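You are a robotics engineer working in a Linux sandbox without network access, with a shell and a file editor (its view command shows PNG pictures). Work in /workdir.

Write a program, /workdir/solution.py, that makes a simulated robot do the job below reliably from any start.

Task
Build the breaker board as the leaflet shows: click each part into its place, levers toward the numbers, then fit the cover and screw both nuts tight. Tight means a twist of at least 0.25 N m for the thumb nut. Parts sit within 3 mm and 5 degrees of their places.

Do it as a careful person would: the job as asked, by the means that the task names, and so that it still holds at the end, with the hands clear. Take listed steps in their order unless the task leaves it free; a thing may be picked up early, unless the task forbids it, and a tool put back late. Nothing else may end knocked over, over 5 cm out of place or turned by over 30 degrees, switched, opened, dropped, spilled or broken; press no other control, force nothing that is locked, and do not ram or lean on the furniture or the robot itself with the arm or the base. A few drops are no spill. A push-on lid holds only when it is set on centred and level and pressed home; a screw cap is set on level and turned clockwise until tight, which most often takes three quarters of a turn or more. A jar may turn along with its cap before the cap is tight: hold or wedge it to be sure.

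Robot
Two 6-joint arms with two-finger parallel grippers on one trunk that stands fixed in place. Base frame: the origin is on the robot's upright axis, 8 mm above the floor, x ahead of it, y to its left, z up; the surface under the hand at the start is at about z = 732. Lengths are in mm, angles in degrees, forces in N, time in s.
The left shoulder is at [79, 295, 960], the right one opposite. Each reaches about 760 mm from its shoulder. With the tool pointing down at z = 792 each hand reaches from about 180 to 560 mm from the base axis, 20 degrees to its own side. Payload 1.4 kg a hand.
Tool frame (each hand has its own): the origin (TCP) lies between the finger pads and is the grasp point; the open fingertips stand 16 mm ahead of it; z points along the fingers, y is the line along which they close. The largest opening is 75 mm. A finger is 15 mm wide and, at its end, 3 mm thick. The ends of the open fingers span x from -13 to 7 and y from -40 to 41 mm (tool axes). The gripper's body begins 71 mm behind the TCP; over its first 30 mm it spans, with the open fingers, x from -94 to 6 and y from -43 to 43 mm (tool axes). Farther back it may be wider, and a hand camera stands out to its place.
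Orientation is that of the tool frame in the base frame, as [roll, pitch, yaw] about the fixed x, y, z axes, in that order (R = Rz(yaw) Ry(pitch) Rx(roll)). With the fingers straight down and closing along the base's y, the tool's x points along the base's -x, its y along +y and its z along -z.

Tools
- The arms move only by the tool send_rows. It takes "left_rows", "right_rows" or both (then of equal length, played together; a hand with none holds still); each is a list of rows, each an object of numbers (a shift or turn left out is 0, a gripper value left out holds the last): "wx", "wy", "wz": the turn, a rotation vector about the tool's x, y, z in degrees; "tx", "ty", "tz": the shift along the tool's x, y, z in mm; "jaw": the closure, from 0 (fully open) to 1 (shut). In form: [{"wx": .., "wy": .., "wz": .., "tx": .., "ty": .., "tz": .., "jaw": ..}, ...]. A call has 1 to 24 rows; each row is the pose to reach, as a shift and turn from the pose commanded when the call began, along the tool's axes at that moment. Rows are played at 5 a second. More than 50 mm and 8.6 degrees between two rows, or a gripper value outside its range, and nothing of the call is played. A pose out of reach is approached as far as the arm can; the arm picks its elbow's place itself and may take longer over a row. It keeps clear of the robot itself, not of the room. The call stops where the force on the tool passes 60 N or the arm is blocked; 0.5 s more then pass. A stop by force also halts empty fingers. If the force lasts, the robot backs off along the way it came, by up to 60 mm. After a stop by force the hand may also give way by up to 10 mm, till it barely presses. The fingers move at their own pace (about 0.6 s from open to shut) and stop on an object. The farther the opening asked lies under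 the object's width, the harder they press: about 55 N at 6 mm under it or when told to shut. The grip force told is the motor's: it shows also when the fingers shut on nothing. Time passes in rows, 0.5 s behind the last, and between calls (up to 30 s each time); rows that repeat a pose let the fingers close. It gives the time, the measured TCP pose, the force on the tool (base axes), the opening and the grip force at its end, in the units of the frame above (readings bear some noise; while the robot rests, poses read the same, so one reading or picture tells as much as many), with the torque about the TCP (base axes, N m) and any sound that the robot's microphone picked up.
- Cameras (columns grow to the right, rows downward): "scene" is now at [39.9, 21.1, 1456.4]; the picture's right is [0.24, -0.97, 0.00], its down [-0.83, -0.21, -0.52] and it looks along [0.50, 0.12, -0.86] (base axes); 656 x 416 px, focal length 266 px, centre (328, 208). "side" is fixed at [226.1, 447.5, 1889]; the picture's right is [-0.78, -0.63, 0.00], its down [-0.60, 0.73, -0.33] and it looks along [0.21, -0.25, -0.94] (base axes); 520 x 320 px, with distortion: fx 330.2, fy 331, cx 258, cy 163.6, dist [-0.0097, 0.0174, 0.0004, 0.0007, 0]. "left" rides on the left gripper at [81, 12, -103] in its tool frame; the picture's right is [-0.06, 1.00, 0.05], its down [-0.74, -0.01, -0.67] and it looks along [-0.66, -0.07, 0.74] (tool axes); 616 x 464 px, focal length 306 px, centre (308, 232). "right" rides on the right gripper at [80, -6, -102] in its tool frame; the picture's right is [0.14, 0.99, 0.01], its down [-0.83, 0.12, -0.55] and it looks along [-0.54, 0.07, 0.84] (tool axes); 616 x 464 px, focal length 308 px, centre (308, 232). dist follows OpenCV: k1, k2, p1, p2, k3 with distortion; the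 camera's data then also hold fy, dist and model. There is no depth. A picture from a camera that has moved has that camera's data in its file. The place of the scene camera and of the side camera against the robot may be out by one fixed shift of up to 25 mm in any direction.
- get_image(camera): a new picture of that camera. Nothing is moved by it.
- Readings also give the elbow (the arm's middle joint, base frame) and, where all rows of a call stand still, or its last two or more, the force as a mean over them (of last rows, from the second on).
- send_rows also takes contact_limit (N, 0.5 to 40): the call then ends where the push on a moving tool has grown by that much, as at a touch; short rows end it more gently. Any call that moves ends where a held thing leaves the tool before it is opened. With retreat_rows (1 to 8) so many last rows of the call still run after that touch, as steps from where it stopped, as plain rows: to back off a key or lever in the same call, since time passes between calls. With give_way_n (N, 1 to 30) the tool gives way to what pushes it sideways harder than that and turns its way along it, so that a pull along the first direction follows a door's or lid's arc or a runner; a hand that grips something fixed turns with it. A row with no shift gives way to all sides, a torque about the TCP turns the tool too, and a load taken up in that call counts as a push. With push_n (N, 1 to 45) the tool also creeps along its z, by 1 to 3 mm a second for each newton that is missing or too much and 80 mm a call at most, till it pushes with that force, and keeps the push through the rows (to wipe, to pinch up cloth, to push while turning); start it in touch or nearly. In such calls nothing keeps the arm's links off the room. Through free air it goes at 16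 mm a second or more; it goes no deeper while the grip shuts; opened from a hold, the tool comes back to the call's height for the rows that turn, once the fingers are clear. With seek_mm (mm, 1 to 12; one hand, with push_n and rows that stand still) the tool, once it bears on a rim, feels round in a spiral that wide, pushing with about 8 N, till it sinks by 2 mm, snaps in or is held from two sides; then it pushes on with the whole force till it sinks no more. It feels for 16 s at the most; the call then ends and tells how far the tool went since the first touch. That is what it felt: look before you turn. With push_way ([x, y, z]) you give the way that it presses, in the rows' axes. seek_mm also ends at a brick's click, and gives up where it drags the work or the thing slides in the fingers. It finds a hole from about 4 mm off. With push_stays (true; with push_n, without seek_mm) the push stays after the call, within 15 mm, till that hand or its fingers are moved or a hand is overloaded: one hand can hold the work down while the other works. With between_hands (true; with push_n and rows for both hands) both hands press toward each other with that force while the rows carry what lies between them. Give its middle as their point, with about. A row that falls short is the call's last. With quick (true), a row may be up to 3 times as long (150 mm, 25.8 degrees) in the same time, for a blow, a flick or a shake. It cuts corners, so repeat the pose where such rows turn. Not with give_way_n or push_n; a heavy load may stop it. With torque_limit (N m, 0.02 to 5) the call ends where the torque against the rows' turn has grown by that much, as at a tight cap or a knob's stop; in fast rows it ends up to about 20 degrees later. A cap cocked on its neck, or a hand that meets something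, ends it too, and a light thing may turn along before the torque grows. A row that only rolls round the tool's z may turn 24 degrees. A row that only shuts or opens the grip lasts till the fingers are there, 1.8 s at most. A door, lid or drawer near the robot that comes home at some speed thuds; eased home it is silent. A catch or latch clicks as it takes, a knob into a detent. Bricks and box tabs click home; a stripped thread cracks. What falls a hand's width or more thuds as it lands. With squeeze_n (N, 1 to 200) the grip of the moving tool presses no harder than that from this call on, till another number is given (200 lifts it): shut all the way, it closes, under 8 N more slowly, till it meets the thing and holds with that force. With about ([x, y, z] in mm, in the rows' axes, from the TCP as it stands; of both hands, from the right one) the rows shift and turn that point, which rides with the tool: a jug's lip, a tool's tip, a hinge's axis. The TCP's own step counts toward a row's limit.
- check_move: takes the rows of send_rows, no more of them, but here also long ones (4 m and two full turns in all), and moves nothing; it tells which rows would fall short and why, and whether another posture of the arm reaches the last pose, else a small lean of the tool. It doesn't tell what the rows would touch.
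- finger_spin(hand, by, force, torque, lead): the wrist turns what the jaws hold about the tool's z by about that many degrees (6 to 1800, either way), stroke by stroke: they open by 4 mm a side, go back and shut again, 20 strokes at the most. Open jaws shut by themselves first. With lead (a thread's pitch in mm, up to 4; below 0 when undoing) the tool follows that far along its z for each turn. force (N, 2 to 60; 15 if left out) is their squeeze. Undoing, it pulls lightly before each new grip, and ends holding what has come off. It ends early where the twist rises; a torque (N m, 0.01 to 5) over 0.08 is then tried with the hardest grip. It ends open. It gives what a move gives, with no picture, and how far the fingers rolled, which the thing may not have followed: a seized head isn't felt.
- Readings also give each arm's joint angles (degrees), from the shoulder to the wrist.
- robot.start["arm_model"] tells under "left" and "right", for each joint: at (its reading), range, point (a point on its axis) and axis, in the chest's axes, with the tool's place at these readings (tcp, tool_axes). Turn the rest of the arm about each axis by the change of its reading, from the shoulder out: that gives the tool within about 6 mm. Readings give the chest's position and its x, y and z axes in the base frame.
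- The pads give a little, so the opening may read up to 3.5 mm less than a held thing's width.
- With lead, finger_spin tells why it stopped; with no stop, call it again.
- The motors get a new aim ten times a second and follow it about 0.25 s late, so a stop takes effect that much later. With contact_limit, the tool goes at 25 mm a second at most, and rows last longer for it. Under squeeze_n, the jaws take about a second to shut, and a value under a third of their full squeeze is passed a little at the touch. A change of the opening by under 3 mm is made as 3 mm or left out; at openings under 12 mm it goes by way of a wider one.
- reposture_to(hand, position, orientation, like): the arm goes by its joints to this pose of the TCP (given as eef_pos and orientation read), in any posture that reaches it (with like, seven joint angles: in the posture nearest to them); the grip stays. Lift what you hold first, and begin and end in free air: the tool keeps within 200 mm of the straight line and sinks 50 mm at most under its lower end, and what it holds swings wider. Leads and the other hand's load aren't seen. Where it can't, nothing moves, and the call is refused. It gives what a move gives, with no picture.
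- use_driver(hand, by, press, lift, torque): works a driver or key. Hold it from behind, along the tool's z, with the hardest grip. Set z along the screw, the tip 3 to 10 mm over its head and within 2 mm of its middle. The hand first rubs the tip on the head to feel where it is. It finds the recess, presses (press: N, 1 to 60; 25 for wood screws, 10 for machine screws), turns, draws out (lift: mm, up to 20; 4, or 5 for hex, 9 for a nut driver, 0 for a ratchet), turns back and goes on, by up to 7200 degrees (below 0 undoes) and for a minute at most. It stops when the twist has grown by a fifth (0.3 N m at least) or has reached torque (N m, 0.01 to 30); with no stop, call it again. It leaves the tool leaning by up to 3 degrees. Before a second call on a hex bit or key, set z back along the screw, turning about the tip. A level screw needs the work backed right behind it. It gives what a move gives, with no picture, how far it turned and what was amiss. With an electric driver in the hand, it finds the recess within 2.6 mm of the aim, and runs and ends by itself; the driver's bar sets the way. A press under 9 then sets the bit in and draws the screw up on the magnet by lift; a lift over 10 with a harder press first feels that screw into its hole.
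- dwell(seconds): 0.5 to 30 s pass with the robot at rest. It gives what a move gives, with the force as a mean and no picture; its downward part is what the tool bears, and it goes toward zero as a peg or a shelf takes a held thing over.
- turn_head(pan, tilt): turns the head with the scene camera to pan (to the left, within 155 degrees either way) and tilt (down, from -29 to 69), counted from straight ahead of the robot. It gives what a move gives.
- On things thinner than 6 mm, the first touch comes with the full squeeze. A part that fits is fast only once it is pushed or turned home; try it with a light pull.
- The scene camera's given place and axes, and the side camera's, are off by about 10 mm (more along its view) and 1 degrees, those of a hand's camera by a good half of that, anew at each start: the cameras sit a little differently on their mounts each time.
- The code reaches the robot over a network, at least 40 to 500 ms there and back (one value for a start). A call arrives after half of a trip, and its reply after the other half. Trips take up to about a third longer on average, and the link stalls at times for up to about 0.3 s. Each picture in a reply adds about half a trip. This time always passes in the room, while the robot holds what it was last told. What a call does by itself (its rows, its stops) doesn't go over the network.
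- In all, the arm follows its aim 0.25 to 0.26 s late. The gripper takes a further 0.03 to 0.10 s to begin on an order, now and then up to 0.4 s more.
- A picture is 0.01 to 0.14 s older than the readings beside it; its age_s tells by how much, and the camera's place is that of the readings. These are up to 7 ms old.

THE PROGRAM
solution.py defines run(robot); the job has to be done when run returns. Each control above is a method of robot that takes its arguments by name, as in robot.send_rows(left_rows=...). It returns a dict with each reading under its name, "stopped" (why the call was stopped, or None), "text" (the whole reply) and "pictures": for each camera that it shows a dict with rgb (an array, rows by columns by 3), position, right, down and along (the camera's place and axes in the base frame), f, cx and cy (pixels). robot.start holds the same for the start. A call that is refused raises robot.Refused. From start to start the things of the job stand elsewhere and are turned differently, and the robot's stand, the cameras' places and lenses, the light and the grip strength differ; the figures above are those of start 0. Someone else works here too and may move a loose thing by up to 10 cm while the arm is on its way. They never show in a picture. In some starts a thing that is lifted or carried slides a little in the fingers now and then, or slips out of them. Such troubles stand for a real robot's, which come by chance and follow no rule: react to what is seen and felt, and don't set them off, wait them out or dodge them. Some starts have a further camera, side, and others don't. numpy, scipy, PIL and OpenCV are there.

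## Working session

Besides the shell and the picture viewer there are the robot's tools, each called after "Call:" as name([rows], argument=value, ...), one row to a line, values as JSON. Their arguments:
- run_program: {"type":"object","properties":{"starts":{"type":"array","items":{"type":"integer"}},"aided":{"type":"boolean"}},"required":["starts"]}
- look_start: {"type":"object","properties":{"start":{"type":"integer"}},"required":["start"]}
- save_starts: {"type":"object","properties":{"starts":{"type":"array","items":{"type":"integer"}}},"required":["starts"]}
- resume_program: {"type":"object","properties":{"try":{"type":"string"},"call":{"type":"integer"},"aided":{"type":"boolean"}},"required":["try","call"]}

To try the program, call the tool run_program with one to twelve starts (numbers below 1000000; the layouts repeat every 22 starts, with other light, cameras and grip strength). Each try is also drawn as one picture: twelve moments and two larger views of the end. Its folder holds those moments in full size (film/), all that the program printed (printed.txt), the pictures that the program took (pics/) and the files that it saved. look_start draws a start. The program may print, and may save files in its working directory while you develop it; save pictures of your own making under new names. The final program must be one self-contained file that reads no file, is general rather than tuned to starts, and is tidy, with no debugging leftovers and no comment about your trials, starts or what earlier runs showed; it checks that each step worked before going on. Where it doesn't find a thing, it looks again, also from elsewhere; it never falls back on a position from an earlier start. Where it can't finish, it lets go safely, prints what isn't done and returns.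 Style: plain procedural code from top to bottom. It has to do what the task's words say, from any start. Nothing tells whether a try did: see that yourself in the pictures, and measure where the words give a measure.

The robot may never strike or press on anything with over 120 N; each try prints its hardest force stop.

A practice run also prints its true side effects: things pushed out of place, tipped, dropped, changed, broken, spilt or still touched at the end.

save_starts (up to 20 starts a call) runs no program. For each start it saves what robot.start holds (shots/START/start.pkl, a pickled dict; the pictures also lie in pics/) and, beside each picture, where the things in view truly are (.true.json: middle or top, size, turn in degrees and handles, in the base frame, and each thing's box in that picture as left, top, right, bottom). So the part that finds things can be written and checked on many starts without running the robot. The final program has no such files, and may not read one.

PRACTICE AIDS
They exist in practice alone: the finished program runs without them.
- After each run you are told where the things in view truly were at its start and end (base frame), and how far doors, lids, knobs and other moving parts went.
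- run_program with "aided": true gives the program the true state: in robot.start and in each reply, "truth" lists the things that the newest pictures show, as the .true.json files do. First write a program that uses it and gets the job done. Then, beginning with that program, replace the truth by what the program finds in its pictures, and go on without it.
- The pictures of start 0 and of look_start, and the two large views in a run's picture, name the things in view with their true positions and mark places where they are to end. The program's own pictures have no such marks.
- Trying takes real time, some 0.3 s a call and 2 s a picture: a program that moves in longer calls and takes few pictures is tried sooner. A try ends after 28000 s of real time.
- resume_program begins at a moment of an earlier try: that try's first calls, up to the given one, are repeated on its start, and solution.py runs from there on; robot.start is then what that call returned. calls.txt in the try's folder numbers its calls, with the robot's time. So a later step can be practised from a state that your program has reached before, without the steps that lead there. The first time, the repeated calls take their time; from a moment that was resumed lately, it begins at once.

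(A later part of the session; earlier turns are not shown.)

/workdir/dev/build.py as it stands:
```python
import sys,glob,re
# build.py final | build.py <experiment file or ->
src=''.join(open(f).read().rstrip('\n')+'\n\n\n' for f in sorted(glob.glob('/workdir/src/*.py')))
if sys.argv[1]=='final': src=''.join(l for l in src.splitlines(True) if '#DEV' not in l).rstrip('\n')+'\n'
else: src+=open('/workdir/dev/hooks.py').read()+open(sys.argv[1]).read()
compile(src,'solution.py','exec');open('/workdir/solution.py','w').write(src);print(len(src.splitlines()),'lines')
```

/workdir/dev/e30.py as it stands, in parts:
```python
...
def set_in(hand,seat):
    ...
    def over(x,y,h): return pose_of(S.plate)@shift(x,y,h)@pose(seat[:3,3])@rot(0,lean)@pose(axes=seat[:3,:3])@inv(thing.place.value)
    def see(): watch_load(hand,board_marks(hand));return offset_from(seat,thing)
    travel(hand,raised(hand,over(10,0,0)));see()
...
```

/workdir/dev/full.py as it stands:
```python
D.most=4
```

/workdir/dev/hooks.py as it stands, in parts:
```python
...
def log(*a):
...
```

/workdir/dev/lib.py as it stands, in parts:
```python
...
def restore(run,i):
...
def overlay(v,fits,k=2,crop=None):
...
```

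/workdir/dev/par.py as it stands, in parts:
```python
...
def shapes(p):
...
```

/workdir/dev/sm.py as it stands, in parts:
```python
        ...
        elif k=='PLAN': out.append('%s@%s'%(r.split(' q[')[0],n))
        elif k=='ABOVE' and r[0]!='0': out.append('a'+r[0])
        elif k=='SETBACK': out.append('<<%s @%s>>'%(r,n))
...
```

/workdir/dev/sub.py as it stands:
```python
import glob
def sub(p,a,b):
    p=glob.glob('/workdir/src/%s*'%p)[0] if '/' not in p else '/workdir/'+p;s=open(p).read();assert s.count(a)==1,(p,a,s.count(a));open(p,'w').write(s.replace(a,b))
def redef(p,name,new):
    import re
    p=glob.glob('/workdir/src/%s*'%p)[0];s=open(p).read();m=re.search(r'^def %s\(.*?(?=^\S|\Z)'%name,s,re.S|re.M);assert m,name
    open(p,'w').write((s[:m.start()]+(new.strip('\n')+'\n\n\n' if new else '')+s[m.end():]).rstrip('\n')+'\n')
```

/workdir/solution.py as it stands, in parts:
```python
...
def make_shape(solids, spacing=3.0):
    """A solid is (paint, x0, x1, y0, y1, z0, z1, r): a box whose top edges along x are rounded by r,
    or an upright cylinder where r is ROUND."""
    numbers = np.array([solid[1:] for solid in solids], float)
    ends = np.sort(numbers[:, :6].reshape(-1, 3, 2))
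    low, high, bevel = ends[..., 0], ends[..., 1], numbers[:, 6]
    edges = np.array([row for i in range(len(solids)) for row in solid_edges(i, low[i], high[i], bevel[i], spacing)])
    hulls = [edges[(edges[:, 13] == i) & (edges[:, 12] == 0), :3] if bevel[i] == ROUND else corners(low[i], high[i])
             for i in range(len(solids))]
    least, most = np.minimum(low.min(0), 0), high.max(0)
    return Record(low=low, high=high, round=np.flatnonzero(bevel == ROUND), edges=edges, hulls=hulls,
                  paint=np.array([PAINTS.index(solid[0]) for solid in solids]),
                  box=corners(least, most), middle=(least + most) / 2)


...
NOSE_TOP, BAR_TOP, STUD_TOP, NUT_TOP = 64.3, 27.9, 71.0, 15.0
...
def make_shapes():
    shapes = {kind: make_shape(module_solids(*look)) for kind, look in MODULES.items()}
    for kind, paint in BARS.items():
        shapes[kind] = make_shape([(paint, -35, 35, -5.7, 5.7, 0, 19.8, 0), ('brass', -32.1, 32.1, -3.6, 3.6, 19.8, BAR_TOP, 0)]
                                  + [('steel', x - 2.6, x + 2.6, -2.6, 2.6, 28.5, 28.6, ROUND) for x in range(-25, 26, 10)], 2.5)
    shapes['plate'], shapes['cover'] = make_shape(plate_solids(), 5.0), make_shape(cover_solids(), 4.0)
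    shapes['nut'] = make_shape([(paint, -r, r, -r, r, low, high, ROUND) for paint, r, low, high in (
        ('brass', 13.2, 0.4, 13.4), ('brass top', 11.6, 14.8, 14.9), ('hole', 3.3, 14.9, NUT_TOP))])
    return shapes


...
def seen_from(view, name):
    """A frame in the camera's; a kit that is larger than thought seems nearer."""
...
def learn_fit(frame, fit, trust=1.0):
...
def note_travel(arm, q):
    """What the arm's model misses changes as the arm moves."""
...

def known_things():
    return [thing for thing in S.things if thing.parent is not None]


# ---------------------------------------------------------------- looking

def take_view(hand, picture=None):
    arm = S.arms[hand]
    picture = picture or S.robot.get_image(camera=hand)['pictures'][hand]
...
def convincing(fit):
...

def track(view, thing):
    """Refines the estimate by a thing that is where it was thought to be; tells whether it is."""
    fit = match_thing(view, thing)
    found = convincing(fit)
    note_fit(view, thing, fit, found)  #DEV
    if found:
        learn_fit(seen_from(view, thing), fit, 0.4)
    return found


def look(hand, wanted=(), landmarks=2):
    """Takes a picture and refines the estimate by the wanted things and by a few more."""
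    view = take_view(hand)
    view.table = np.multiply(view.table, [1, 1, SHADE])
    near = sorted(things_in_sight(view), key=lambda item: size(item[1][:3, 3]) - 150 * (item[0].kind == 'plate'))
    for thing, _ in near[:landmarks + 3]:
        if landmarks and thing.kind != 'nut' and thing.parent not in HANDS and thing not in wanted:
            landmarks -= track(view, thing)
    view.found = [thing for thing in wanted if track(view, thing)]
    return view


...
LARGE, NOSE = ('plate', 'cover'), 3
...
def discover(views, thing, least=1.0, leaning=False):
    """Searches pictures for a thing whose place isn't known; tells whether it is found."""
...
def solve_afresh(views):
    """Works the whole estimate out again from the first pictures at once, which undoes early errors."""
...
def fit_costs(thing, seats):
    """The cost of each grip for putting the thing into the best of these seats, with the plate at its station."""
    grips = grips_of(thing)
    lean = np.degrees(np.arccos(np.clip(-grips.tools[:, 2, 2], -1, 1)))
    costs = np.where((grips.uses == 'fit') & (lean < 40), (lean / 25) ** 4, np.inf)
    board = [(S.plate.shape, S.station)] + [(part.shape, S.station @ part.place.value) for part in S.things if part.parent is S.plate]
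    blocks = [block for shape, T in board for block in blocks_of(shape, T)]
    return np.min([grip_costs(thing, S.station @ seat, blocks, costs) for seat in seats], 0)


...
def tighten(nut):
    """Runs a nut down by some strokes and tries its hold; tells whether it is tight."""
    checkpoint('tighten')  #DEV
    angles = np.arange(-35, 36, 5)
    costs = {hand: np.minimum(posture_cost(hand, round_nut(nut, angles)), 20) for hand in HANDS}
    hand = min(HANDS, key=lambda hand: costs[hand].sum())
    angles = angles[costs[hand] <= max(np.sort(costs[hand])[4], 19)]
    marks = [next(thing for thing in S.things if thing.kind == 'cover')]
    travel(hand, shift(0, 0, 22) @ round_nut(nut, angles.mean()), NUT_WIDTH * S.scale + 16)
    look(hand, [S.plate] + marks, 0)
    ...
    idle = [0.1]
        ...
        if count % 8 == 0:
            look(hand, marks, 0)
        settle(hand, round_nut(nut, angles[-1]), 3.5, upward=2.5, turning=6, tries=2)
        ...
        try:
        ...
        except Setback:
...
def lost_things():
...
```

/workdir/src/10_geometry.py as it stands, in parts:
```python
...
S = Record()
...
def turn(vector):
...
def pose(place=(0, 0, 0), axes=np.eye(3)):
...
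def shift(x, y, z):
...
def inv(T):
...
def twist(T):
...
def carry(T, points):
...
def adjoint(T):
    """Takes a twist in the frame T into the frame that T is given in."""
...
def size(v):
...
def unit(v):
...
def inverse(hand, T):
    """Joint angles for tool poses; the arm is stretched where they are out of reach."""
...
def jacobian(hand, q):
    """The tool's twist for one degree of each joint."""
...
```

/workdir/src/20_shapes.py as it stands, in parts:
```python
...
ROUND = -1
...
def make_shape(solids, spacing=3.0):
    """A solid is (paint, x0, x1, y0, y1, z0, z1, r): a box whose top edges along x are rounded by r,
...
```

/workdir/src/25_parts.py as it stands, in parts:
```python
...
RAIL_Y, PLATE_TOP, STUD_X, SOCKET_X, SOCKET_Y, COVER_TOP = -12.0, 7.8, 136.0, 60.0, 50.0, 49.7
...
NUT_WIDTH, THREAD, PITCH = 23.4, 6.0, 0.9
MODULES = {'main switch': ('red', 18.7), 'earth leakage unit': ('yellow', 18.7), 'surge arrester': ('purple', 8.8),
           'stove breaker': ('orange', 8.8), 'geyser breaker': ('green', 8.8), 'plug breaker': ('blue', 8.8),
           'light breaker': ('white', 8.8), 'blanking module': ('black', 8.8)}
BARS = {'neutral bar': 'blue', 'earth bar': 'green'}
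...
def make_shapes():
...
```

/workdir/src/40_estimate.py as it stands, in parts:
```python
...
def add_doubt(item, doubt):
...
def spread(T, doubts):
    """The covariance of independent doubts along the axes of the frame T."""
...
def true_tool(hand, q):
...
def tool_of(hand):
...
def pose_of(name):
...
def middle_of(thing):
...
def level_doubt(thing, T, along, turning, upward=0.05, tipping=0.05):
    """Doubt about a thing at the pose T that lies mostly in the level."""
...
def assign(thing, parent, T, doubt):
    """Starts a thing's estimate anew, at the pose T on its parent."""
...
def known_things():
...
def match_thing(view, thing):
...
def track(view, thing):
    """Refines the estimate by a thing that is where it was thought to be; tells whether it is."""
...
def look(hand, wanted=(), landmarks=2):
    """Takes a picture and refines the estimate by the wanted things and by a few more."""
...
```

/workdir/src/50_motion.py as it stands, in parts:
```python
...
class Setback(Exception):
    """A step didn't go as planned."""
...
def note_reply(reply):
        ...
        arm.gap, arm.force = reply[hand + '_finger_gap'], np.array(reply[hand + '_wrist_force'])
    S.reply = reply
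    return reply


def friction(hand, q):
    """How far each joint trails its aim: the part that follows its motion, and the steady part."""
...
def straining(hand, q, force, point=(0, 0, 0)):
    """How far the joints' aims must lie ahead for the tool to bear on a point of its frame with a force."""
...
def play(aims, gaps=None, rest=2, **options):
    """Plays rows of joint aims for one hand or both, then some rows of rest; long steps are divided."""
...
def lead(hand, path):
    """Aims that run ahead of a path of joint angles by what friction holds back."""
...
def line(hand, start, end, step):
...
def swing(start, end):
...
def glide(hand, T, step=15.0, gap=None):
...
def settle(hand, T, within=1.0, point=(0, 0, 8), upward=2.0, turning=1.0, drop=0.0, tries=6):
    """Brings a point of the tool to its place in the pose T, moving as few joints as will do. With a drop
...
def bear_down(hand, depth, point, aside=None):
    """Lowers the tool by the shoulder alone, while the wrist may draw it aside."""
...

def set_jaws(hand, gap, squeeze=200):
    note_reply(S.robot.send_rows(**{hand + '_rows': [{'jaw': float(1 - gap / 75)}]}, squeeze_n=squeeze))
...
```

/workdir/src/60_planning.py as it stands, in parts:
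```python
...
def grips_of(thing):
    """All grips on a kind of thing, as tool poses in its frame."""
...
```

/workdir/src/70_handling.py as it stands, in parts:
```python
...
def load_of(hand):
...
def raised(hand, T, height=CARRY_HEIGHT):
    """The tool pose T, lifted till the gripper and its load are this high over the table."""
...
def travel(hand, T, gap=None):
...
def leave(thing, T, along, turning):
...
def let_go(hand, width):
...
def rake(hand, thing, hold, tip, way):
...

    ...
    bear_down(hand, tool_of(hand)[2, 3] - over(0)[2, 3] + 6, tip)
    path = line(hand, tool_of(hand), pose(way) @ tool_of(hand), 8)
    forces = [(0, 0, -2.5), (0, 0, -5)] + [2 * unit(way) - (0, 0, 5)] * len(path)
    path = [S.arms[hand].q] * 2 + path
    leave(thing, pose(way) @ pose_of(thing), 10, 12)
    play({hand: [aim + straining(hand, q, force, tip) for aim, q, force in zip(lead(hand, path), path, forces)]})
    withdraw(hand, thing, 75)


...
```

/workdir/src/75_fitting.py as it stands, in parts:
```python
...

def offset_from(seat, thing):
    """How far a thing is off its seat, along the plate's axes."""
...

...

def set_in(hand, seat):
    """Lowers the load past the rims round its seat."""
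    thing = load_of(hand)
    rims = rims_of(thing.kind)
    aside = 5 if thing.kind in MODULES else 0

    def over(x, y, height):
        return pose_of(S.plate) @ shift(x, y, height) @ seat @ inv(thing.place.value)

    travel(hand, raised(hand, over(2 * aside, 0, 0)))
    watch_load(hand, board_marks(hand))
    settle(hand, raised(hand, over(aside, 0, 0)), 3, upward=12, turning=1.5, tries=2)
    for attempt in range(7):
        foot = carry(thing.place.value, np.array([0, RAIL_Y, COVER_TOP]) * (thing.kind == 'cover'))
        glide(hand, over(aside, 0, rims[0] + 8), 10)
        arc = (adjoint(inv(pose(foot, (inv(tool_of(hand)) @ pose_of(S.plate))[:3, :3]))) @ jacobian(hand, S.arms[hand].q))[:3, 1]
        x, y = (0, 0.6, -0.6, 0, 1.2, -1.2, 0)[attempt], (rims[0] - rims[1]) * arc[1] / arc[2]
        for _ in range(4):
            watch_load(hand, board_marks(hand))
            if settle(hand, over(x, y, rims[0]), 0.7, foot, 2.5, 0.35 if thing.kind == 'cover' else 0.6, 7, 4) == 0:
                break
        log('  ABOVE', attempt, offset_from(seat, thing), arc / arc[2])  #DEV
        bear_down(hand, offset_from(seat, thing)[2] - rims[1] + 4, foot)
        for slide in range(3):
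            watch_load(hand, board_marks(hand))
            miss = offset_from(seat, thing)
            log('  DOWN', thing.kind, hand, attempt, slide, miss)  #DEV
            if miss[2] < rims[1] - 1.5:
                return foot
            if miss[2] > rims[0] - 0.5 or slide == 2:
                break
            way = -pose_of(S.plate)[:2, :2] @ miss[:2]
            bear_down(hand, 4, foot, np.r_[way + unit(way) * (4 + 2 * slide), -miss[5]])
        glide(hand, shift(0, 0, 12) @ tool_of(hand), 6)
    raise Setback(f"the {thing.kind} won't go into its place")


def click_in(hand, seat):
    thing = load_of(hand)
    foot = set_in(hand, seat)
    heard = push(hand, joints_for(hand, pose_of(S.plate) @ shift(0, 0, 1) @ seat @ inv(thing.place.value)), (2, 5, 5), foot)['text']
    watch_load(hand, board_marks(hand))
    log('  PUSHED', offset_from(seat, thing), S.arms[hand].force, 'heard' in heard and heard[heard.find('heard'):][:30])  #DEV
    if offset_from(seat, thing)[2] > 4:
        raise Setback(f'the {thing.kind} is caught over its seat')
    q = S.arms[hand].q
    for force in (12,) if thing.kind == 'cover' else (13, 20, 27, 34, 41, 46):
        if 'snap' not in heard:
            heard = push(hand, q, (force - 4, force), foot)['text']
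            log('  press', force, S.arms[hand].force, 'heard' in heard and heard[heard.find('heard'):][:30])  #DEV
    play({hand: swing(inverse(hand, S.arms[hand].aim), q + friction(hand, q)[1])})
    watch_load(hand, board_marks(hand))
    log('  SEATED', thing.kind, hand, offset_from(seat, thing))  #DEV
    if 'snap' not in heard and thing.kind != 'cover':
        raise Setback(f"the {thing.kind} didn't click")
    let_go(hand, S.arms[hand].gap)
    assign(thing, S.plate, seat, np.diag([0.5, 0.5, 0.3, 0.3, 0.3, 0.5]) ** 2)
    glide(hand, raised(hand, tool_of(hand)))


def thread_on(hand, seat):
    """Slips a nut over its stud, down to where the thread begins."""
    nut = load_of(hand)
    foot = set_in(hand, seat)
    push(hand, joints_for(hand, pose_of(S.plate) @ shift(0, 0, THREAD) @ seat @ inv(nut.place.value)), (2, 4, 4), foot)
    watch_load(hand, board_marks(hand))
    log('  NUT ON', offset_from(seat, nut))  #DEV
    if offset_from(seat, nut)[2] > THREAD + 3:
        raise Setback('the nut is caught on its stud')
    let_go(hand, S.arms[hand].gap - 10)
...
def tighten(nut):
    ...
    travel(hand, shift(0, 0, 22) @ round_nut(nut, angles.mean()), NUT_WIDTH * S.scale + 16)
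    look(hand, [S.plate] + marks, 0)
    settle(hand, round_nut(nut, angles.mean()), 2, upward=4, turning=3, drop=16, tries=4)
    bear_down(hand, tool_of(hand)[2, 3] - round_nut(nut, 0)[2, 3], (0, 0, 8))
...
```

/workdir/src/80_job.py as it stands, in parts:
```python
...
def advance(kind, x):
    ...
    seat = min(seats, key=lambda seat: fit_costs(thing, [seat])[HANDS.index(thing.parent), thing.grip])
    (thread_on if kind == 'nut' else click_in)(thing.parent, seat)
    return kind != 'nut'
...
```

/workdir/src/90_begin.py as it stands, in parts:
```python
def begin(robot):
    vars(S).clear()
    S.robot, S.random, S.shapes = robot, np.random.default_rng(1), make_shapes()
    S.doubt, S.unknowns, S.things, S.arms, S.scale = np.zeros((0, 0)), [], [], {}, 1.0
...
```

```bash
cd /workdir
cat > /tmp/e.py <<'E'
exec(open('/workdir/dev/sub.py').read())
redef('75','rims_of','''
def heights_of(kind):
    """How high over its seat a part meets the rims round it, and under what height it has surely passed them."""
    return np.multiply({'cover': (16, 3.5), 'nut': (13, 9)}.get(kind, (4.5, 2.5) if kind in BARS else (11, 5.5)), S.scale)
''')
redef('75','offset_from','''
def offset_from(seat, hand):
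    """Sees how far the load is off its seat, along the plate's axes."""
    fitted = [thing for thing in S.things if thing.parent is S.plate and thing.kind != 'nut']
    marks = [S.plate] + (fitted[::-1][:9:2] if load_of(hand).kind in ('cover', 'nut') else [])
    watch_board(watch_load(hand, True), marks)
    miss = twist(inv(pose_of(S.plate) @ seat) @ pose_of(load_of(hand)))
    return seat[:3, :3] @ miss[:3]
''')
redef('75','board_marks','')
sub('75','def offset_from(','''def watch_board(view, marks):
    """Makes sure of the board's place by the plate or by parts that are fitted to it."""
    for along, turning in ((0.3, 0.1), (6, 2)):
        add_doubt(S.plate.place, level_doubt(S.plate, S.plate.place.value, along, turning))
        if sum(track(view, mark) for mark in marks) > len(marks) // 3:
            return
    S.doubted.append(S.plate)
    raise Setback("the board isn't where it was")


def offset_from(''')
redef('75','push','')
redef('75','set_in','''
def set_in(hand, seat):
    """Lowers the load past the rims round its seat. A module leans away from its neighbour, so that it can be
    slid over a divider till its lower edge meets the next one."""
    thing = load_of(hand)
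    module, (rim, deep) = thing.kind in MODULES, heights_of(thing.kind)
    drop, within = (4.5, 1.0) if module else (7, 0.8)

    def over(x, y, height):
        return pose_of(S.plate) @ pose(seat[:3, 3] + (x, y, height), turn((0, 5 * module, 0)) @ seat[:3, :3]) @ inv(thing.place.value)

    travel(hand, raised(hand, over(10 * module, 0, 0)))
    offset_from(seat, hand)
    settle(hand, raised(hand, over(4 * module, 0, 0)), 3, upward=12, turning=1.5, tries=2)
    for scatter in ((0, 0), (0, 0), (-0.8, 0.8), (0.8, -0.8), (-0.8, -0.8), (0.8, 0.8)):
        foot = carry(thing.place.value, np.array([0, RAIL_Y, COVER_TOP]) * (thing.kind == 'cover'))
        glide(hand, over(3 * module, 0, rim + drop + 1), 10)
        arc = adjoint(inv(pose(foot, (inv(tool_of(hand)) @ pose_of(S.plate))[:3, :3]))) @ jacobian(hand, S.arms[hand].q)[:, 1]
        x, y = scatter + module * (arc[:2] / arc[2] * (-1.6, 1.5) - (0.5, 0))
        for _ in range(4):
            offset_from(seat, hand)
            if settle(hand, over(x, y, rim), within, foot, 2.2, 0.35 if thing.kind == 'cover' else 0.6, drop, 4) == 0:
                break
        log('  ABOVE', scatter, twist(inv(pose_of(S.plate) @ seat) @ pose_of(thing)), arc[:2] / arc[2])  #DEV
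        bear_down(hand, tool_of(hand)[2, 3] - over(0, 0, rim - 7)[2, 3], foot)
        for force in (2.5, 4, 4, 0) if module else (0,):
            press(hand, over(0, 0, deep - 4), (0, 0, -4), foot)
            miss = offset_from(seat, hand)
            log('  DOWN', thing.kind, hand, force, twist(inv(pose_of(S.plate) @ seat) @ pose_of(thing)))  #DEV
            if miss[2] < deep or S.snapped:
                return foot
            way = -pose_of(S.plate)[:3, :3] @ (np.sign(miss) * ((1, 0, 0) if miss[2] > rim - 2 else (0, 1, 0)))
            if force:
                press(hand, pose(2 * way - (0, 0, 2)) @ tool_of(hand), force * way - (0, 0, 2), foot)
        glide(hand, shift(0, 0, rim + 8 - miss[2]) @ tool_of(hand), 6)
    raise Setback(f"the {thing.kind} won't go into its place")
''')
redef('75','click_in','''
def click_in(hand, seat):
    """Sets the load in and presses it home; without a click, it has to stand a light pull."""
    thing, S.snapped = load_of(hand), False
    foot = set_in(hand, seat)
    press(hand, pose_of(S.plate) @ seat @ inv(thing.place.value), (0, 0, -5), foot)
    q = S.arms[hand].q
    drag, sag = friction(hand, q)
    for force in (12,) if thing.kind == 'cover' else (13, 20, 27, 34, 41, 46):
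        if not S.snapped:
            play({hand: [q + sag + np.eye(6)[1] * drag + straining(hand, q, (0, 0, less - force), foot) for less in (4, 0)]}, rest=0)
            log('  press', force, S.arms[hand].force, S.snapped)  #DEV
    play({hand: swing(inverse(hand, S.arms[hand].aim), q + sag)})
    if thing.kind == 'cover' and offset_from(seat, hand)[2] > 2.5:
        raise Setback("the cover doesn't lie on the plate")
    if thing.kind != 'cover' and not S.snapped:
        glide(hand, shift(0, 0, 9) @ tool_of(hand), 4)
        if offset_from(seat, hand)[2] > 3:
            raise Setback(f"the {thing.kind} didn't click")
        glide(hand, true_tool(hand, q), 4)
    log('  SEATED', thing.kind, hand, twist(inv(pose_of(S.plate) @ seat) @ pose_of(thing)), S.snapped)  #DEV
    assign(thing, S.plate, seat, np.diag([0.5, 0.5, 0.3, 0.3, 0.3, 0.5]) ** 2)
    let_go(hand, S.arms[hand].gap)
    glide(hand, raised(hand, tool_of(hand)))
''')
redef('75','thread_on','''
def thread_on(hand, seat):
    """Slips a nut over its stud, down to where the thread begins."""
    nut, S.snapped = load_of(hand), False
    set_in(hand, seat)
    assign(nut, S.plate, shift(0, 0, THREAD) @ seat, np.diag([0.3, 0.3, 1, 0.5, 0.5, 1]) ** 2)
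    let_go(hand, S.arms[hand].gap - 10)
    glide(hand, raised(hand, tool_of(hand)))
''')
sub('50','''    S.reply = reply
''','''    S.reply, S.snapped = reply, S.snapped or 'snap' in reply.get('text', '').partition('heard')[2]
''')
sub('90','''    S.robot, S.random, S.shapes = robot, np.random.default_rng(1), make_shapes()''','''    S.robot, S.random, S.shapes, S.snapped = robot, np.random.default_rng(1), make_shapes(), False''')
sub('50','''def set_jaws(''','''def press(hand, T, force, point):
    """Moves toward the tool pose T while a point of the tool's frame bears on something with a force."""
    path = line(hand, tool_of(hand), T, 6)
    play({hand: [aim + straining(hand, q, force, point) for aim, q in zip(lead(hand, path), path)]})


def set_jaws(''')
sub('70','''    path = line(hand, tool_of(hand), pose(way) @ tool_of(hand), 8)
    forces = [(0, 0, -2.5), (0, 0, -5)] + [2 * unit(way) - (0, 0, 5)] * len(path)
    path = [S.arms[hand].q] * 2 + path
    leave(thing, pose(way) @ pose_of(thing), 10, 12)
    play({hand: [aim + straining(hand, q, force, tip) for aim, q, force in zip(lead(hand, path), path, forces)]})
''','''    end = pose(way) @ tool_of(hand)
    press(hand, tool_of(hand), (0, 0, -4), tip)
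    leave(thing, pose(way) @ pose_of(thing), 10, 12)
    press(hand, end, 2 * unit(way) - (0, 0, 5), tip)
''')
redef('70','watch_load','''
def watch_load(hand, needed=False):
    """Sees how the load sits in the fingers now; it may have slid."""
    load = load_of(hand)
    tool = inv(load.place.value)
    if S.arms[hand].gap < grips_of(load).widths[load.grip] - 6:
        raise Setback(f'the {load.kind} slipped')
    view = look(hand, landmarks=0)
    for doubts in ([0.2, 0.1, 0.2, 0.2, 0.4, 0.2], [4, 0.5, 4, 1, 8, 1]):
        add_doubt(load.place, spread(tool, doubts))
        if track(view, load):
            return view
    if needed:
        raise Setback(f"the {load.kind} can't be made out in the fingers")
    return view
''')
sub('75','''    look(hand, [S.plate] + marks, 0)
''','''    watch_board(look(hand, landmarks=0), [S.plate] + marks)
''')
E
python3 /tmp/e.py; grep -h -o "heard[^|]\{0,60\}" runs/02[56]*/log.txt | sort | uniq -c | sort -rn | head; grep -c "plate no" runs/02[56]*/log.txt; grep -e "plate no" -e "plate None" runs/02[56]*/log.txt | cut -c1-130 | head -30;  grep -A400 "PLAN cov!" runs/025_start2/log.txt | grep "fit " | awk '{ $1="";$2="";print}' | cut -d'[' -f1 | awk '{if($2!=p)printf "\n%s:",$2; p=$2; $1="";$2=""; printf "%s;",$0}' | sed 's/ breaker//g; s/ s[0-9.]*;/;/g' | cut -c1-220 | head -40
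```

```text
     21 heard: snap
      1 heard: snapclock: 861.3
      1 heard: snap 
runs/025_start0/log.txt:0
runs/025_start2/log.txt:4
runs/026_start10/log.txt:0
runs/026_start7/log.txt:1
runs/025_start2/log.txt:[94 229/231]     fit 38 plate no m0.75 n9 s0.5 [-1.2 -0.9  0.5 -0.2 -0.2 -0.3]
runs/025_start2/log.txt:[241 483/465]     fit 73 plate None
runs/025_start2/log.txt:[243 486/468]     fit 74 plate None
runs/025_start2/log.txt:[388 731/718]     fit 111 plate None
runs/025_start2/log.txt:[390 733/720]     fit 112 plate None
runs/025_start2/log.txt:[414 772/759]     fit 118 plate None
runs/025_start2/log.txt:[416 774/761]     fit 119 plate None
runs/025_start2/log.txt:[827 1369/1444]     fit 240 plate None
runs/025_start2/log.txt:[833 1377/1453]     fit 241 plate None
runs/025_start2/log.txt:[853 1415/1488]     fit 247 plate no m0.90 n7 s0.7 [ 0.4  2.2  1.1  0.2  0.1 -0.1]
runs/025_start2/log.txt:[860 1424/1498]     fit 248 plate None
runs/025_start2/log.txt:[864 1435/1505]     fit 249 plate None
runs/025_start2/log.txt:[866 1437/1507]     fit 250 plate None
runs/025_start2/log.txt:[1199 1924/2047]     fit 342 plate None
runs/025_start2/log.txt:[1201 1927/2049]     fit 343 plate None
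runs/025_start2/log.txt:[1224 1965/2089]     fit 349 plate None
runs/025_start2/log.txt:[1226 1967/2091]     fit 350 plate None
runs/025_start2/log.txt:[1266 2031/2161]     fit 360 plate None
runs/025_start2/log.txt:[1268 2033/2163]     fit 361 plate None
runs/025_start2/log.txt:[1307 2094/2232]     fit 371 plate None
runs/025_start2/log.txt:[1309 2096/2234]     fit 372 plate None
runs/025_start2/log.txt:[1324 2120/2261]     fit 376 plate None
runs/025_start2/log.txt:[1330 2129/2271]     fit 377 plate None
runs/025_start2/log.txt:[1372 2196/2340]     fit 388 plate None
runs/025_start2/log.txt:[1374 2198/2342]     fit 389 plate None
runs/025_start2/log.txt:[1403 2251/2396]     fit 396 plate None
runs/025_start2/log.txt:[1409 2260/2404]     fit 397 plate None
runs/025_start2/log.txt:[1412 2264/2408]     fit 398 plate None
runs/025_start2/log.txt:[1414 2266/2409]     fit 399 plate None
runs/025_start2/log.txt:[1454 2332/2484]     fit 410 plate None

463:  plate None;  cover OK m0.93 n185;
464:  plate None;  cover OK m0.93 n175;
465:  cover OK m0.88 n152;
466:  cover OK m0.89 n139;
467:  cover OK m0.79 n139;  plate None;  blanking module no m0.88 n11;  light OK m0.67 n33;  neutral bar None;  plug OK m0.67 n37;  geyser OK m0.65 n36;
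468:  cover OK m0.87 n122;  plate None;  blanking module None;  light None;  neutral bar None;  plug no m0.54 n16;  geyser OK m0.71 n69;
469:  cover OK m0.87 n122;  plate None;  blanking module None;  light None;  neutral bar None;  plug OK m0.60 n19;  geyser OK m0.76 n63;
470:  cover OK m0.87 n122;  plate None;  blanking module None;  light None;  neutral bar None;  plug OK m0.59 n20;  geyser OK m0.73 n64;
471:  cover OK m0.80 n135;  plate None;  blanking module None;  light None;  neutral bar None;  plug OK m0.58 n19;  geyser OK m0.71 n69;
472:  cover OK m0.89 n119;  plate None;  blanking module None;  light None;  neutral bar None;  plug no m0.69 n10;  geyser OK m0.77 n62;
473:  cover OK m0.80 n40;  plate None;  blanking module None;  light None;  neutral bar None;  plug None;  geyser OK m0.74 n56;
474:  cover OK m0.80 n40;  plate None;  blanking module None;  light None;  neutral bar None;  plug None;  geyser OK m0.73 n59;
475:  plate OK m0.77 n24;  nut OK m0.73 n61;
476:  plate None;  main switch None;  nut OK m0.82 n62;
477:  nut OK m0.79 n62;
478:  nut OK m0.72 n41;
479:  nut OK m0.78 n39;  plate no m0.63 n11;  blanking module None;  light None;  earth bar None;  stove None;  plug None;
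480:  nut OK m0.73 n39;  plate None;  blanking module None;  light None;  earth bar None;  stove None;  plug None;
481:  nut OK m0.73 n39;  plate None;  blanking module None;  light None;  earth bar None;  stove None;  plug None;
482:  nut OK m0.72 n39;  plate None;  blanking module None;  light None;  earth bar None;  stove None;  plug None;
483:  nut OK m0.75 n39;  plate None;  blanking module None;  light None;  earth bar None;  stove None;  plug None;
484:  nut OK m0.82 n36;  plate None;  blanking module None;  light None;  earth bar None;  stove None;  plug None;
485:  plate OK m0.93 n19;  cover OK m0.67 n118;
486:  cover OK m0.70 n102;
487:  cover OK m0.70 n75;
488:  cover OK m0.60 n72;
489:  cover OK m0.54 n66;
490:  cover OK m0.55 n67;
491:  plate None;  cover None;  nut OK m0.78 n62;
492:  plate None;  cover None;  nut OK m0.88 n60;
493:  nut OK m0.81 n61;
494:  nut OK m0.72 n33;
495:  nut OK m0.72 n33;  plate OK m0.79 n12;  blanking module OK m0.96 n25;  light None;  earth bar None;  stove None;  plug None;
496:  nut OK m0.71 n33;  plate None;  blanking module OK m0.89 n25;  light OK m0.85 n30;  earth bar None;  stove None;  plug None;
497:  nut OK m0.78 n33;  plate None;  blanking module OK m0.87 n26;  light OK m0.85 n29;  earth bar None;  stove None;  plug None;
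498:  nut OK m0.76 n33;  plate None;  blanking module OK m0.99 n26;  light OK m0.83 n27;  earth bar None;  stove None;  plug None;
499:  nut OK m0.73 n33;  plate None;  blanking module OK m0.89 n25;  light OK m0.85 n26;  earth bar None;  stove None;  plug None;
500:  nut OK m0.90 n27;  plate None;  blanking module OK m0.78 n24;  light OK m0.85 n38;  earth bar None;  stove None;  plug None;
501:  nut OK m0.93 n25;  plate None;  blanking module OK m0.77 n23;  light OK m0.80 n36;  earth bar None;  stove None;  plug None;
```

```bash
cd /workdir && python3 dev/show.py 025_start2 0.6 4 466 469 474 478 482 489 494 499
```

```text
(no output)
```

View /workdir/v/a.png

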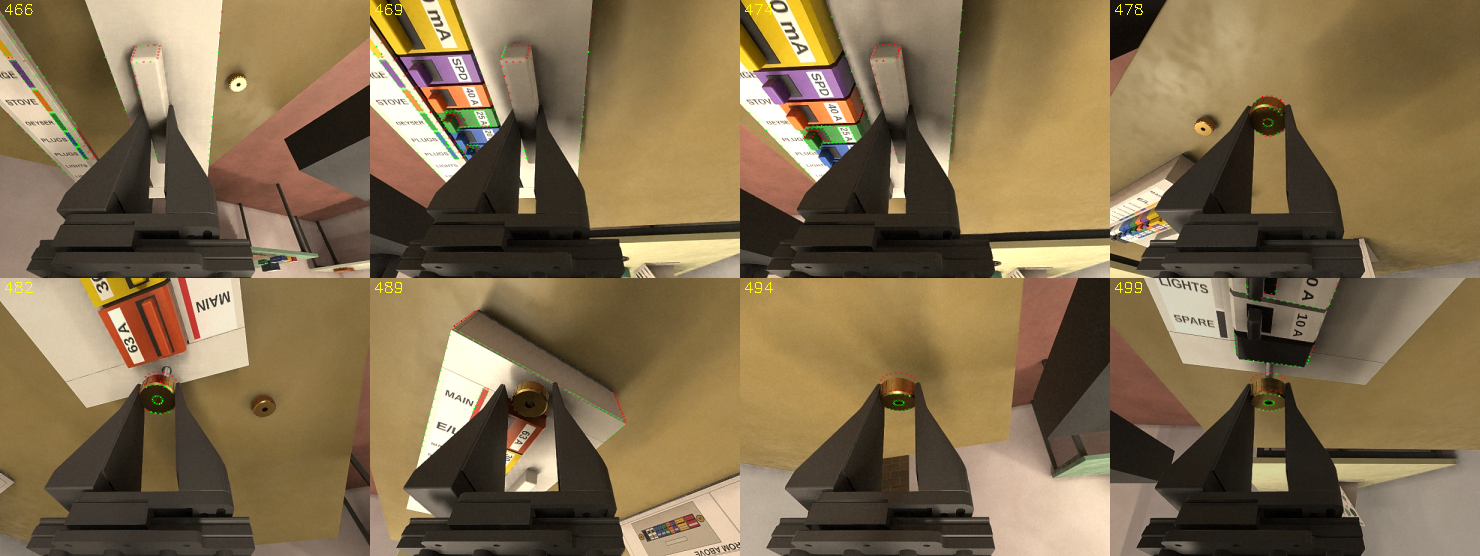

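```bash
cd /workdir && cat > /tmp/a.py <<'E'
exec(open('/workdir/dev/lib.py').read())
V=[]
for i in (37,38,39,40,41,58,59,60,61,475,476,477,478,482,491,492,493,494,499):
    V.append(i)
def shape(lo,r,rb): return make_shape([(p,-r,r,-r,r,a,b,ROUND) for p,r,a,b in (('brass',r,lo,13.4),('brass top',11.6,14.8,14.9),('hole',3.3,14.9,15))+((('brass',rb,0,lo),) if rb else ())])
C=[(.4,13.2,0),(2,13.2,0),(3,13.2,0),(4,13.2,0),(3,13.2,8),(3,13.2,9.5),(4,13.2,8),(4,13.2,9.5),(3,12.8,8.5)];M=[];ims=[]
for i in V:
    v=restore('025_start2',i);v.table=np.multiply(v.table,[1,1,.6]);t=min([x for x in known_things() if x.kind=='nut'],key=lambda x:size(middle_of(x)-tool_of(v.hand)[:3,3]));row=[]
    add_doubt(t.place,np.diag([1,1,1,1,1,1.]))
    for c in C:
        t.shape=shape(*c);f=match_thing(v,t);row.append(f.match if f else 0)
        if c==C[4] and f: p=f.edges.pixel.mean(0).astype(int);ims.append(overlay(v,[f],3,(p[0]-45,p[1]-45,p[0]+45,p[1]+45)))
    M.append(row)
print(np.mean(M,0),np.min(M,0));ims=[i for i in ims if i.shape[:2]==(270,270)][-15:]
cv2.imwrite('v/a.png',np.vstack([np.hstack(ims[k:k+5]) for k in(0,5,10)]))
E
python3 /tmp/a.py
```

```text
[0.81 0.84 0.87 0.91 0.87 0.86 0.91 0.88 0.87] [0.68 0.74 0.75 0.85 0.74 0.75 0.79 0.78 0.06]
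```

View /workdir/v/a.png

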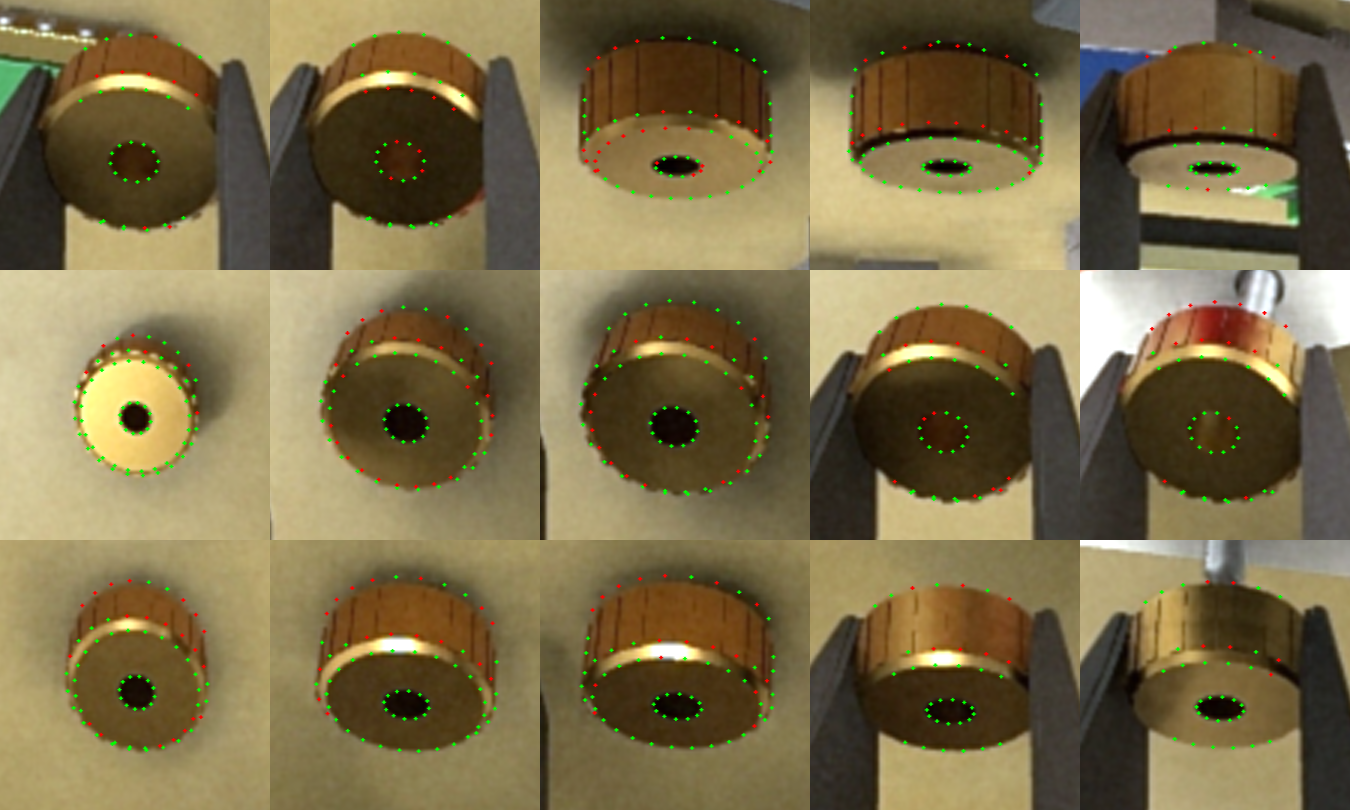

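```bash
cd /workdir && cat > /tmp/e.py <<'E'
exec(open('/workdir/dev/sub.py').read())
sub('25',"('brass', 13.2, 0.4, 13.4), ('brass top', 11.6, 14.8, 14.9), ('hole', 3.3, 14.9, NUT_TOP))","('brass', 13.2, 4, 13.4), ('brass top', 11.6, 14.8, 14.9), ('hole', 3.3, 14.9, NUT_TOP), ('brass', 8, 0, 4))")
sub('20',"    return Record(low=low, high=high,","    return Record(solids=solids, low=low, high=high,")
redef('40','track','''
def track(view, thing):
    """Refines the estimate by a thing that is where it was thought to be; tells whether it is (None: too little shows)."""
    fit = match_thing(view, thing)
    note_fit(view, thing, fit, convincing(fit))  #DEV
    if not convincing(fit):
        return None if fit is None or fit.count < 30 else False
    learn_fit(seen_from(view, thing), fit, 0.4)
    return True
''')
sub('40','landmarks -= track(view, thing)','landmarks -= bool(track(view, thing))')
redef('40','known_things','''
def known_things():
    return [thing for thing in S.things if (S.plate if thing.parent is S.plate else thing).parent is not None]


def fitted_parts():
    return [thing for thing in S.things if thing.parent is S.plate]
''')
redef('75','watch_board','''
def watch_board(view, closely):
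    """Makes sure of the board's place by the plate and, looking closely, by the parts on it."""
    marks = [S.plate] + [part for part in fitted_parts() if closely and part.kind != 'nut']
    for along, turning in ((0.3, 0.1), (6, 2)):
        add_doubt(S.plate.place, level_doubt(S.plate, S.plate.place.value, along, turning))
        seen = [track(view, mark) for mark in sorted(marks, key=lambda mark: mark.kind not in LARGE)]
        if 2 * seen.count(True) >= seen.count(False):
            return
    S.doubted.append(S.plate)
    raise Setback("the board isn't where it was")
''')
redef('75','offset_from','''
def offset_from(seat, hand):
    """Sees how far the load is off its seat, along the plate's axes."""
    watch_board(watch_load(hand, needed=True), closely=load_of(hand).kind in ('cover', 'nut'))
    return (inv(pose_of(S.plate)) @ pose_of(load_of(hand)) - seat)[:3, 3]
''')
sub('75','''    marks = [next(thing for thing in S.things if thing.kind == 'cover')]
''','')
sub('75','watch_board(look(hand, landmarks=0), [S.plate] + marks)','watch_board(look(hand, landmarks=0), closely=True)')
sub('75','            look(hand, marks, 0)','            watch_board(look(hand, landmarks=0), closely=True)')
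sub('60',"for part in S.things if part.parent is S.plate]","for part in fitted_parts()]")
redef('78','search','''
def board_shape():
    """The plate and all that is fitted to it as one shape."""
    solids = list(S.plate.shape.solids)
    for part in fitted_parts():
        place = np.r_[np.repeat(part.place.value[:3, 3] / S.scale, 2), 0]
        solids += [(paint, *(numbers + place)) for paint, *numbers in part.shape.solids]
    return make_shape(solids, 5.0)


def search(views, least=1.0, leaning=False):
    postures, bare = {hand: arm.q for hand, arm in S.arms.items()}, S.plate.shape
    for view in views:
        view.fits = [(thing, fit) for thing, fit in view.fits if thing not in lost_things()]
    for thing in lost_things():
        if thing is S.plate:
            S.shapes['plate'] = S.plate.shape = board_shape()
        found = discover(views, thing, least, leaning)
        S.shapes['plate'] = S.plate.shape = bare
        if found and S.ground is None:
            solve_afresh(views)
    for hand, q in postures.items():
        note_travel(S.arms[hand], q)
''')
sub('dev/sm.py',"elif k=='ABOVE' and r[0]!='0': out.append('a'+r[0])","elif k=='ABOVE': out.append('a')\n        elif k=='DOWN': out[-1]+='.'")
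E
python3 /tmp/e.py; python3 dev/build.py dev/full.py; python3 -m pyflakes solution.py 2>/dev/null | head; cat > /tmp/a.py <<'E'
exec(open('/workdir/dev/lib.py').read())
import time
for i in (467,469,474,479,482,485,489,495,499):
    v=restore('025_start2',i);v.table=np.multiply(v.table,[1,1,.6]);t0=time.time();O=[]
    def note_fit(v,t,f,ok): O.append('%s%s%.2f/%d'%(t.kind[:3],'+' if ok else '-',f.match,f.count)) if f else 0
    watch_board(v,True);print(i,'%.1fs'%(time.time()-t0),*O)
E
python3 /tmp/a.py
```

```text
2304 lines
467 0.3s ear+0.77/13 sur+0.64/40 gey+0.61/39 plu+0.67/39 plu+0.72/35 sto+0.64/38 lig+0.78/31 lig+0.95/21 bla-1.00/9
469 0.6s ear+0.65/52 sur+0.61/66 gey+0.62/70 plu+0.53/51 plu+0.61/13 sto+0.56/66
474 0.6s ear+0.71/60 sur+0.64/72 gey+0.67/57 plu-0.49/24 sto+0.66/69
479 0.2s pla-0.36/12 cov+0.92/85 mai+0.70/120 ear+0.84/21
482 0.2s cov+0.91/73 mai+0.68/132 ear+0.75/39
485 0.8s pla+0.87/18 cov+0.79/138 mai-0.30/108 ear+0.51/85 sur-0.44/27
489 0.6s pla-0.53/16 cov+0.76/65 mai+0.75/58 ear-0.93/11
495 0.1s pla+0.80/12 cov+0.79/72 lig+0.83/39 bla+0.76/27
499 0.1s pla-0.97/10 cov+0.87/68 lig+0.89/26 lig+0.92/50 bla+0.77/25
```

Call:
run_program(starts=[29,32], aided=true)

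```text
start 29: the program ran to its end; ended at 1963 s after 1451 calls; force stops 0; side effects: none; picture: runs/027_start29/film.png
truly, at the start (base frame, mm): breaker board back plate middle [512.0, -3.0, 776.0], turned -82.0 degrees; breaker board cover middle [664.0, 334.0, 775.0], turned 155.0 degrees; main switch middle [348.0, 333.0, 761.0], turned -29.0 degrees; earth leakage unit middle [369.0, -245.0, 761.0], turned 75.0 degrees; surge arrester middle [535.0, -294.0, 777.0], turned -119.0 degrees; stove circuit breaker middle [545.0, 170.0, 777.0], turned -90.0 degrees; geyser circuit breaker middle [253.0, -412.0, 777.0], turned -82.0 degrees; plug circuit breaker middle [493.0, -447.0, 777.0], turned -77.0 degrees; plug circuit breaker middle [560.0, -255.0, 777.0], turned 80.0 degrees; light circuit breaker middle [513.0, 247.0, 777.0], turned 77.0 degrees; light circuit breaker middle [562.0, -368.0, 777.0], turned -85.0 degrees; blanking module middle [341.0, 57.0, 751.0], turned 18.0 degrees; neutral bar middle [339.0, -33.0, 749.0], turned 9.0 degrees; earth bar middle [219.0, -17.0, 749.0], turned 83.0 degrees; thumb nut middle [449.0, -514.0, 750.0], turned 116.0 degrees; thumb nut middle [611.0, 187.0, 750.0], turned -104.0 degrees
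truly, at the end (base frame, mm): breaker board back plate middle [333.0, 6.0, 776.0], turned -89.0 degrees; breaker board cover middle [333.0, 4.0, 780.0], turned -89.0 degrees; main switch middle [320.0, 98.0, 784.0], turned -89.0 degrees; earth leakage unit middle [321.0, 61.0, 784.0], turned -89.0 degrees; surge arrester middle [321.0, 33.0, 784.0], turned -89.0 degrees; stove circuit breaker middle [322.0, 15.0, 784.0], turned -89.0 degrees; geyser circuit breaker middle [322.0, -4.0, 784.0], turned -89.0 degrees; plug circuit breaker middle [322.0, -41.0, 784.0], turned -89.0 degrees; plug circuit breaker middle [322.0, -22.0, 784.0], turned -89.0 degrees; light circuit breaker middle [349.0, -271.0, 751.0], turned -90.0 degrees; light circuit breaker middle [323.0, -78.0, 784.0], turned -89.0 degrees; blanking module middle [323.0, -96.0, 780.0], turned -89.0 degrees; neutral bar middle [378.0, 62.0, 762.0], turned 91.0 degrees; earth bar middle [380.0, -49.0, 762.0], turned 91.0 degrees; thumb nut middle [332.0, -219.0, 750.0], turned -154.0 degrees; thumb nut middle [611.0, 187.0, 750.0], turned -104.0 degrees
Giving up: the nut won't go into its place. Not done: nut, nut.

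start 32: the program ran to its end; ended at 1006 s after 548 calls; force stops 0; side effects: none; picture: runs/027_start32/film.png
truly, at the start (base frame, mm): breaker board back plate middle [591.0, -31.0, 769.0], turned 82.0 degrees; breaker board cover middle [701.0, 321.0, 767.0], turned -98.0 degrees; main switch middle [450.0, 315.0, 752.0], turned -53.0 degrees; earth leakage unit middle [354.0, -299.0, 752.0], turned -80.0 degrees; surge arrester middle [381.0, -473.0, 770.0], turned -99.0 degrees; stove circuit breaker middle [479.0, -358.0, 770.0], turned 65.0 degrees; geyser circuit breaker middle [653.0, -311.0, 770.0], turned -121.0 degrees; plug circuit breaker middle [643.0, -246.0, 770.0], turned 73.0 degrees; plug circuit breaker middle [505.0, -443.0, 770.0], turned 77.0 degrees; light circuit breaker middle [566.0, 321.0, 770.0], turned -126.0 degrees; light circuit breaker middle [503.0, 221.0, 770.0], turned 82.0 degrees; blanking module middle [497.0, 521.0, 742.0], turned -53.0 degrees; neutral bar middle [348.0, -94.0, 739.0], turned 168.0 degrees; earth bar middle [738.0, -383.0, 739.0], turned -120.0 degrees; thumb nut middle [417.0, 180.0, 741.0], turned -3.0 degrees; thumb nut middle [481.0, -212.0, 741.0], turned -35.0 degrees
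truly, at the end (base frame, mm): breaker board back plate middle [382.0, -28.0, 769.0], turned 90.0 degrees; breaker board cover middle [701.0, 321.0, 767.0], turned -98.0 degrees; main switch middle [450.0, 315.0, 752.0], turned -53.0 degrees; earth leakage unit middle [354.0, -299.0, 752.0], turned -80.0 degrees; surge arrester middle [381.0, -473.0, 770.0], turned -99.0 degrees; stove circuit breaker middle [459.0, -356.0, 770.0], turned 60.0 degrees; geyser circuit breaker middle [487.0, -264.0, 770.0], turned -20.0 degrees; plug circuit breaker middle [643.0, -246.0, 770.0], turned 73.0 degrees; plug circuit breaker middle [409.0, -219.0, 770.0], turned 88.0 degrees; light circuit breaker middle [566.0, 321.0, 770.0], turned -126.0 degrees; light circuit breaker middle [503.0, 221.0, 770.0], turned 82.0 degrees; blanking module middle [497.0, 521.0, 742.0], turned -53.0 degrees; neutral bar middle [332.0, -88.0, 753.0], turned 90.0 degrees; earth bar middle [765.0, -399.0, 739.0], turned -120.0 degrees; thumb nut middle [447.0, 422.0, 741.0], turned -162.0 degrees; thumb nut middle [398.0, -399.0, 741.0], turned -142.0 degrees
Giving up: no hand can get at the earth bar. Not done: earth bar, main switch, earth leakage unit, surge arrester, stove breaker, geyser breaker, plug breaker, plug breaker, light breaker, light breaker, blanking module, cover, nut, nut.
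```

```bash
cd /workdir; python3 dev/sm.py 027
```

```text
== 027_start29 1956/2187 100s err 11.7 max 16.0 scale 0.929/0.923 z 741.2/743 []  earl>r30:13@49 blan>r15:25@74 neul>r0:23@99 earb~r24:3@124 earb>l15:24@137 neul!r0:13@197 a. ok earb!l15:12@259 a. ok maiw>l0:18@320 maiw>l45:10@346 maiw!l0:1@371 a.. ok earl!r15:2@407 a. ok sura!r22:4@455 a. ok stob>l37:11@492 stob!l15:2@518 a.. ok gey >r8:10@549 gey !r15:2@578 a. ok plur!r8:7@613 a. ok plur>r30:10@643 plur!r15:2@666 a. ok ligb!l22:5@698 a. ok ligb!r15:8@733 a. <<the light breaker didn't click @769>> ligb!r0:3@787 a. ok blan>r38:14@824 <<the blanking module isn't where it was @853>> blan>r30:15@863 blan!r7:2@891 a. ok cov>l53:29@924 cov!l0:12@946 a. ok nut!r22:15@980 a. a. a. a. a. a. <<the nut won't go into its place @1058>> nut!r22:15@1075 a. a. a. a. a. a. <<the nut won't go into its place @1170>> nut!r22:15@1187 a. a. a. a. a. a. <<the nut won't go into its place @1303>> nut!r15:15@1320 <<the fingers didn't get the nut @1335>> nut!r23:15@1345 a. a. a. a. a. a. <<the nut won't go into its place @1433>>
== 027_start32 992/945 116s err 7.0 max 11.5 scale 1.010/1.007 z 733.2/733 []  nut>l0:9@50 neul>r0:22@75 nut>r22:9@100 neul!r15:10@161 a. ok gey >r45:14@221 earb~r49:21@247 <<the earth bar isn't where it was @260>> stob>r0:11@323 stob>r23:12@349 stob>r22:11@374 plur>r22:12@399 earb~r52:18@425 <<the earth bar isn't where it was @439>> earb~r51:17@502 <<the earth bar isn't where it was @517>> earb:INF@531 <<no hand can get at the earth bar @531>> earb:INF@539 <<no hand can get at the earth bar @539>>
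```

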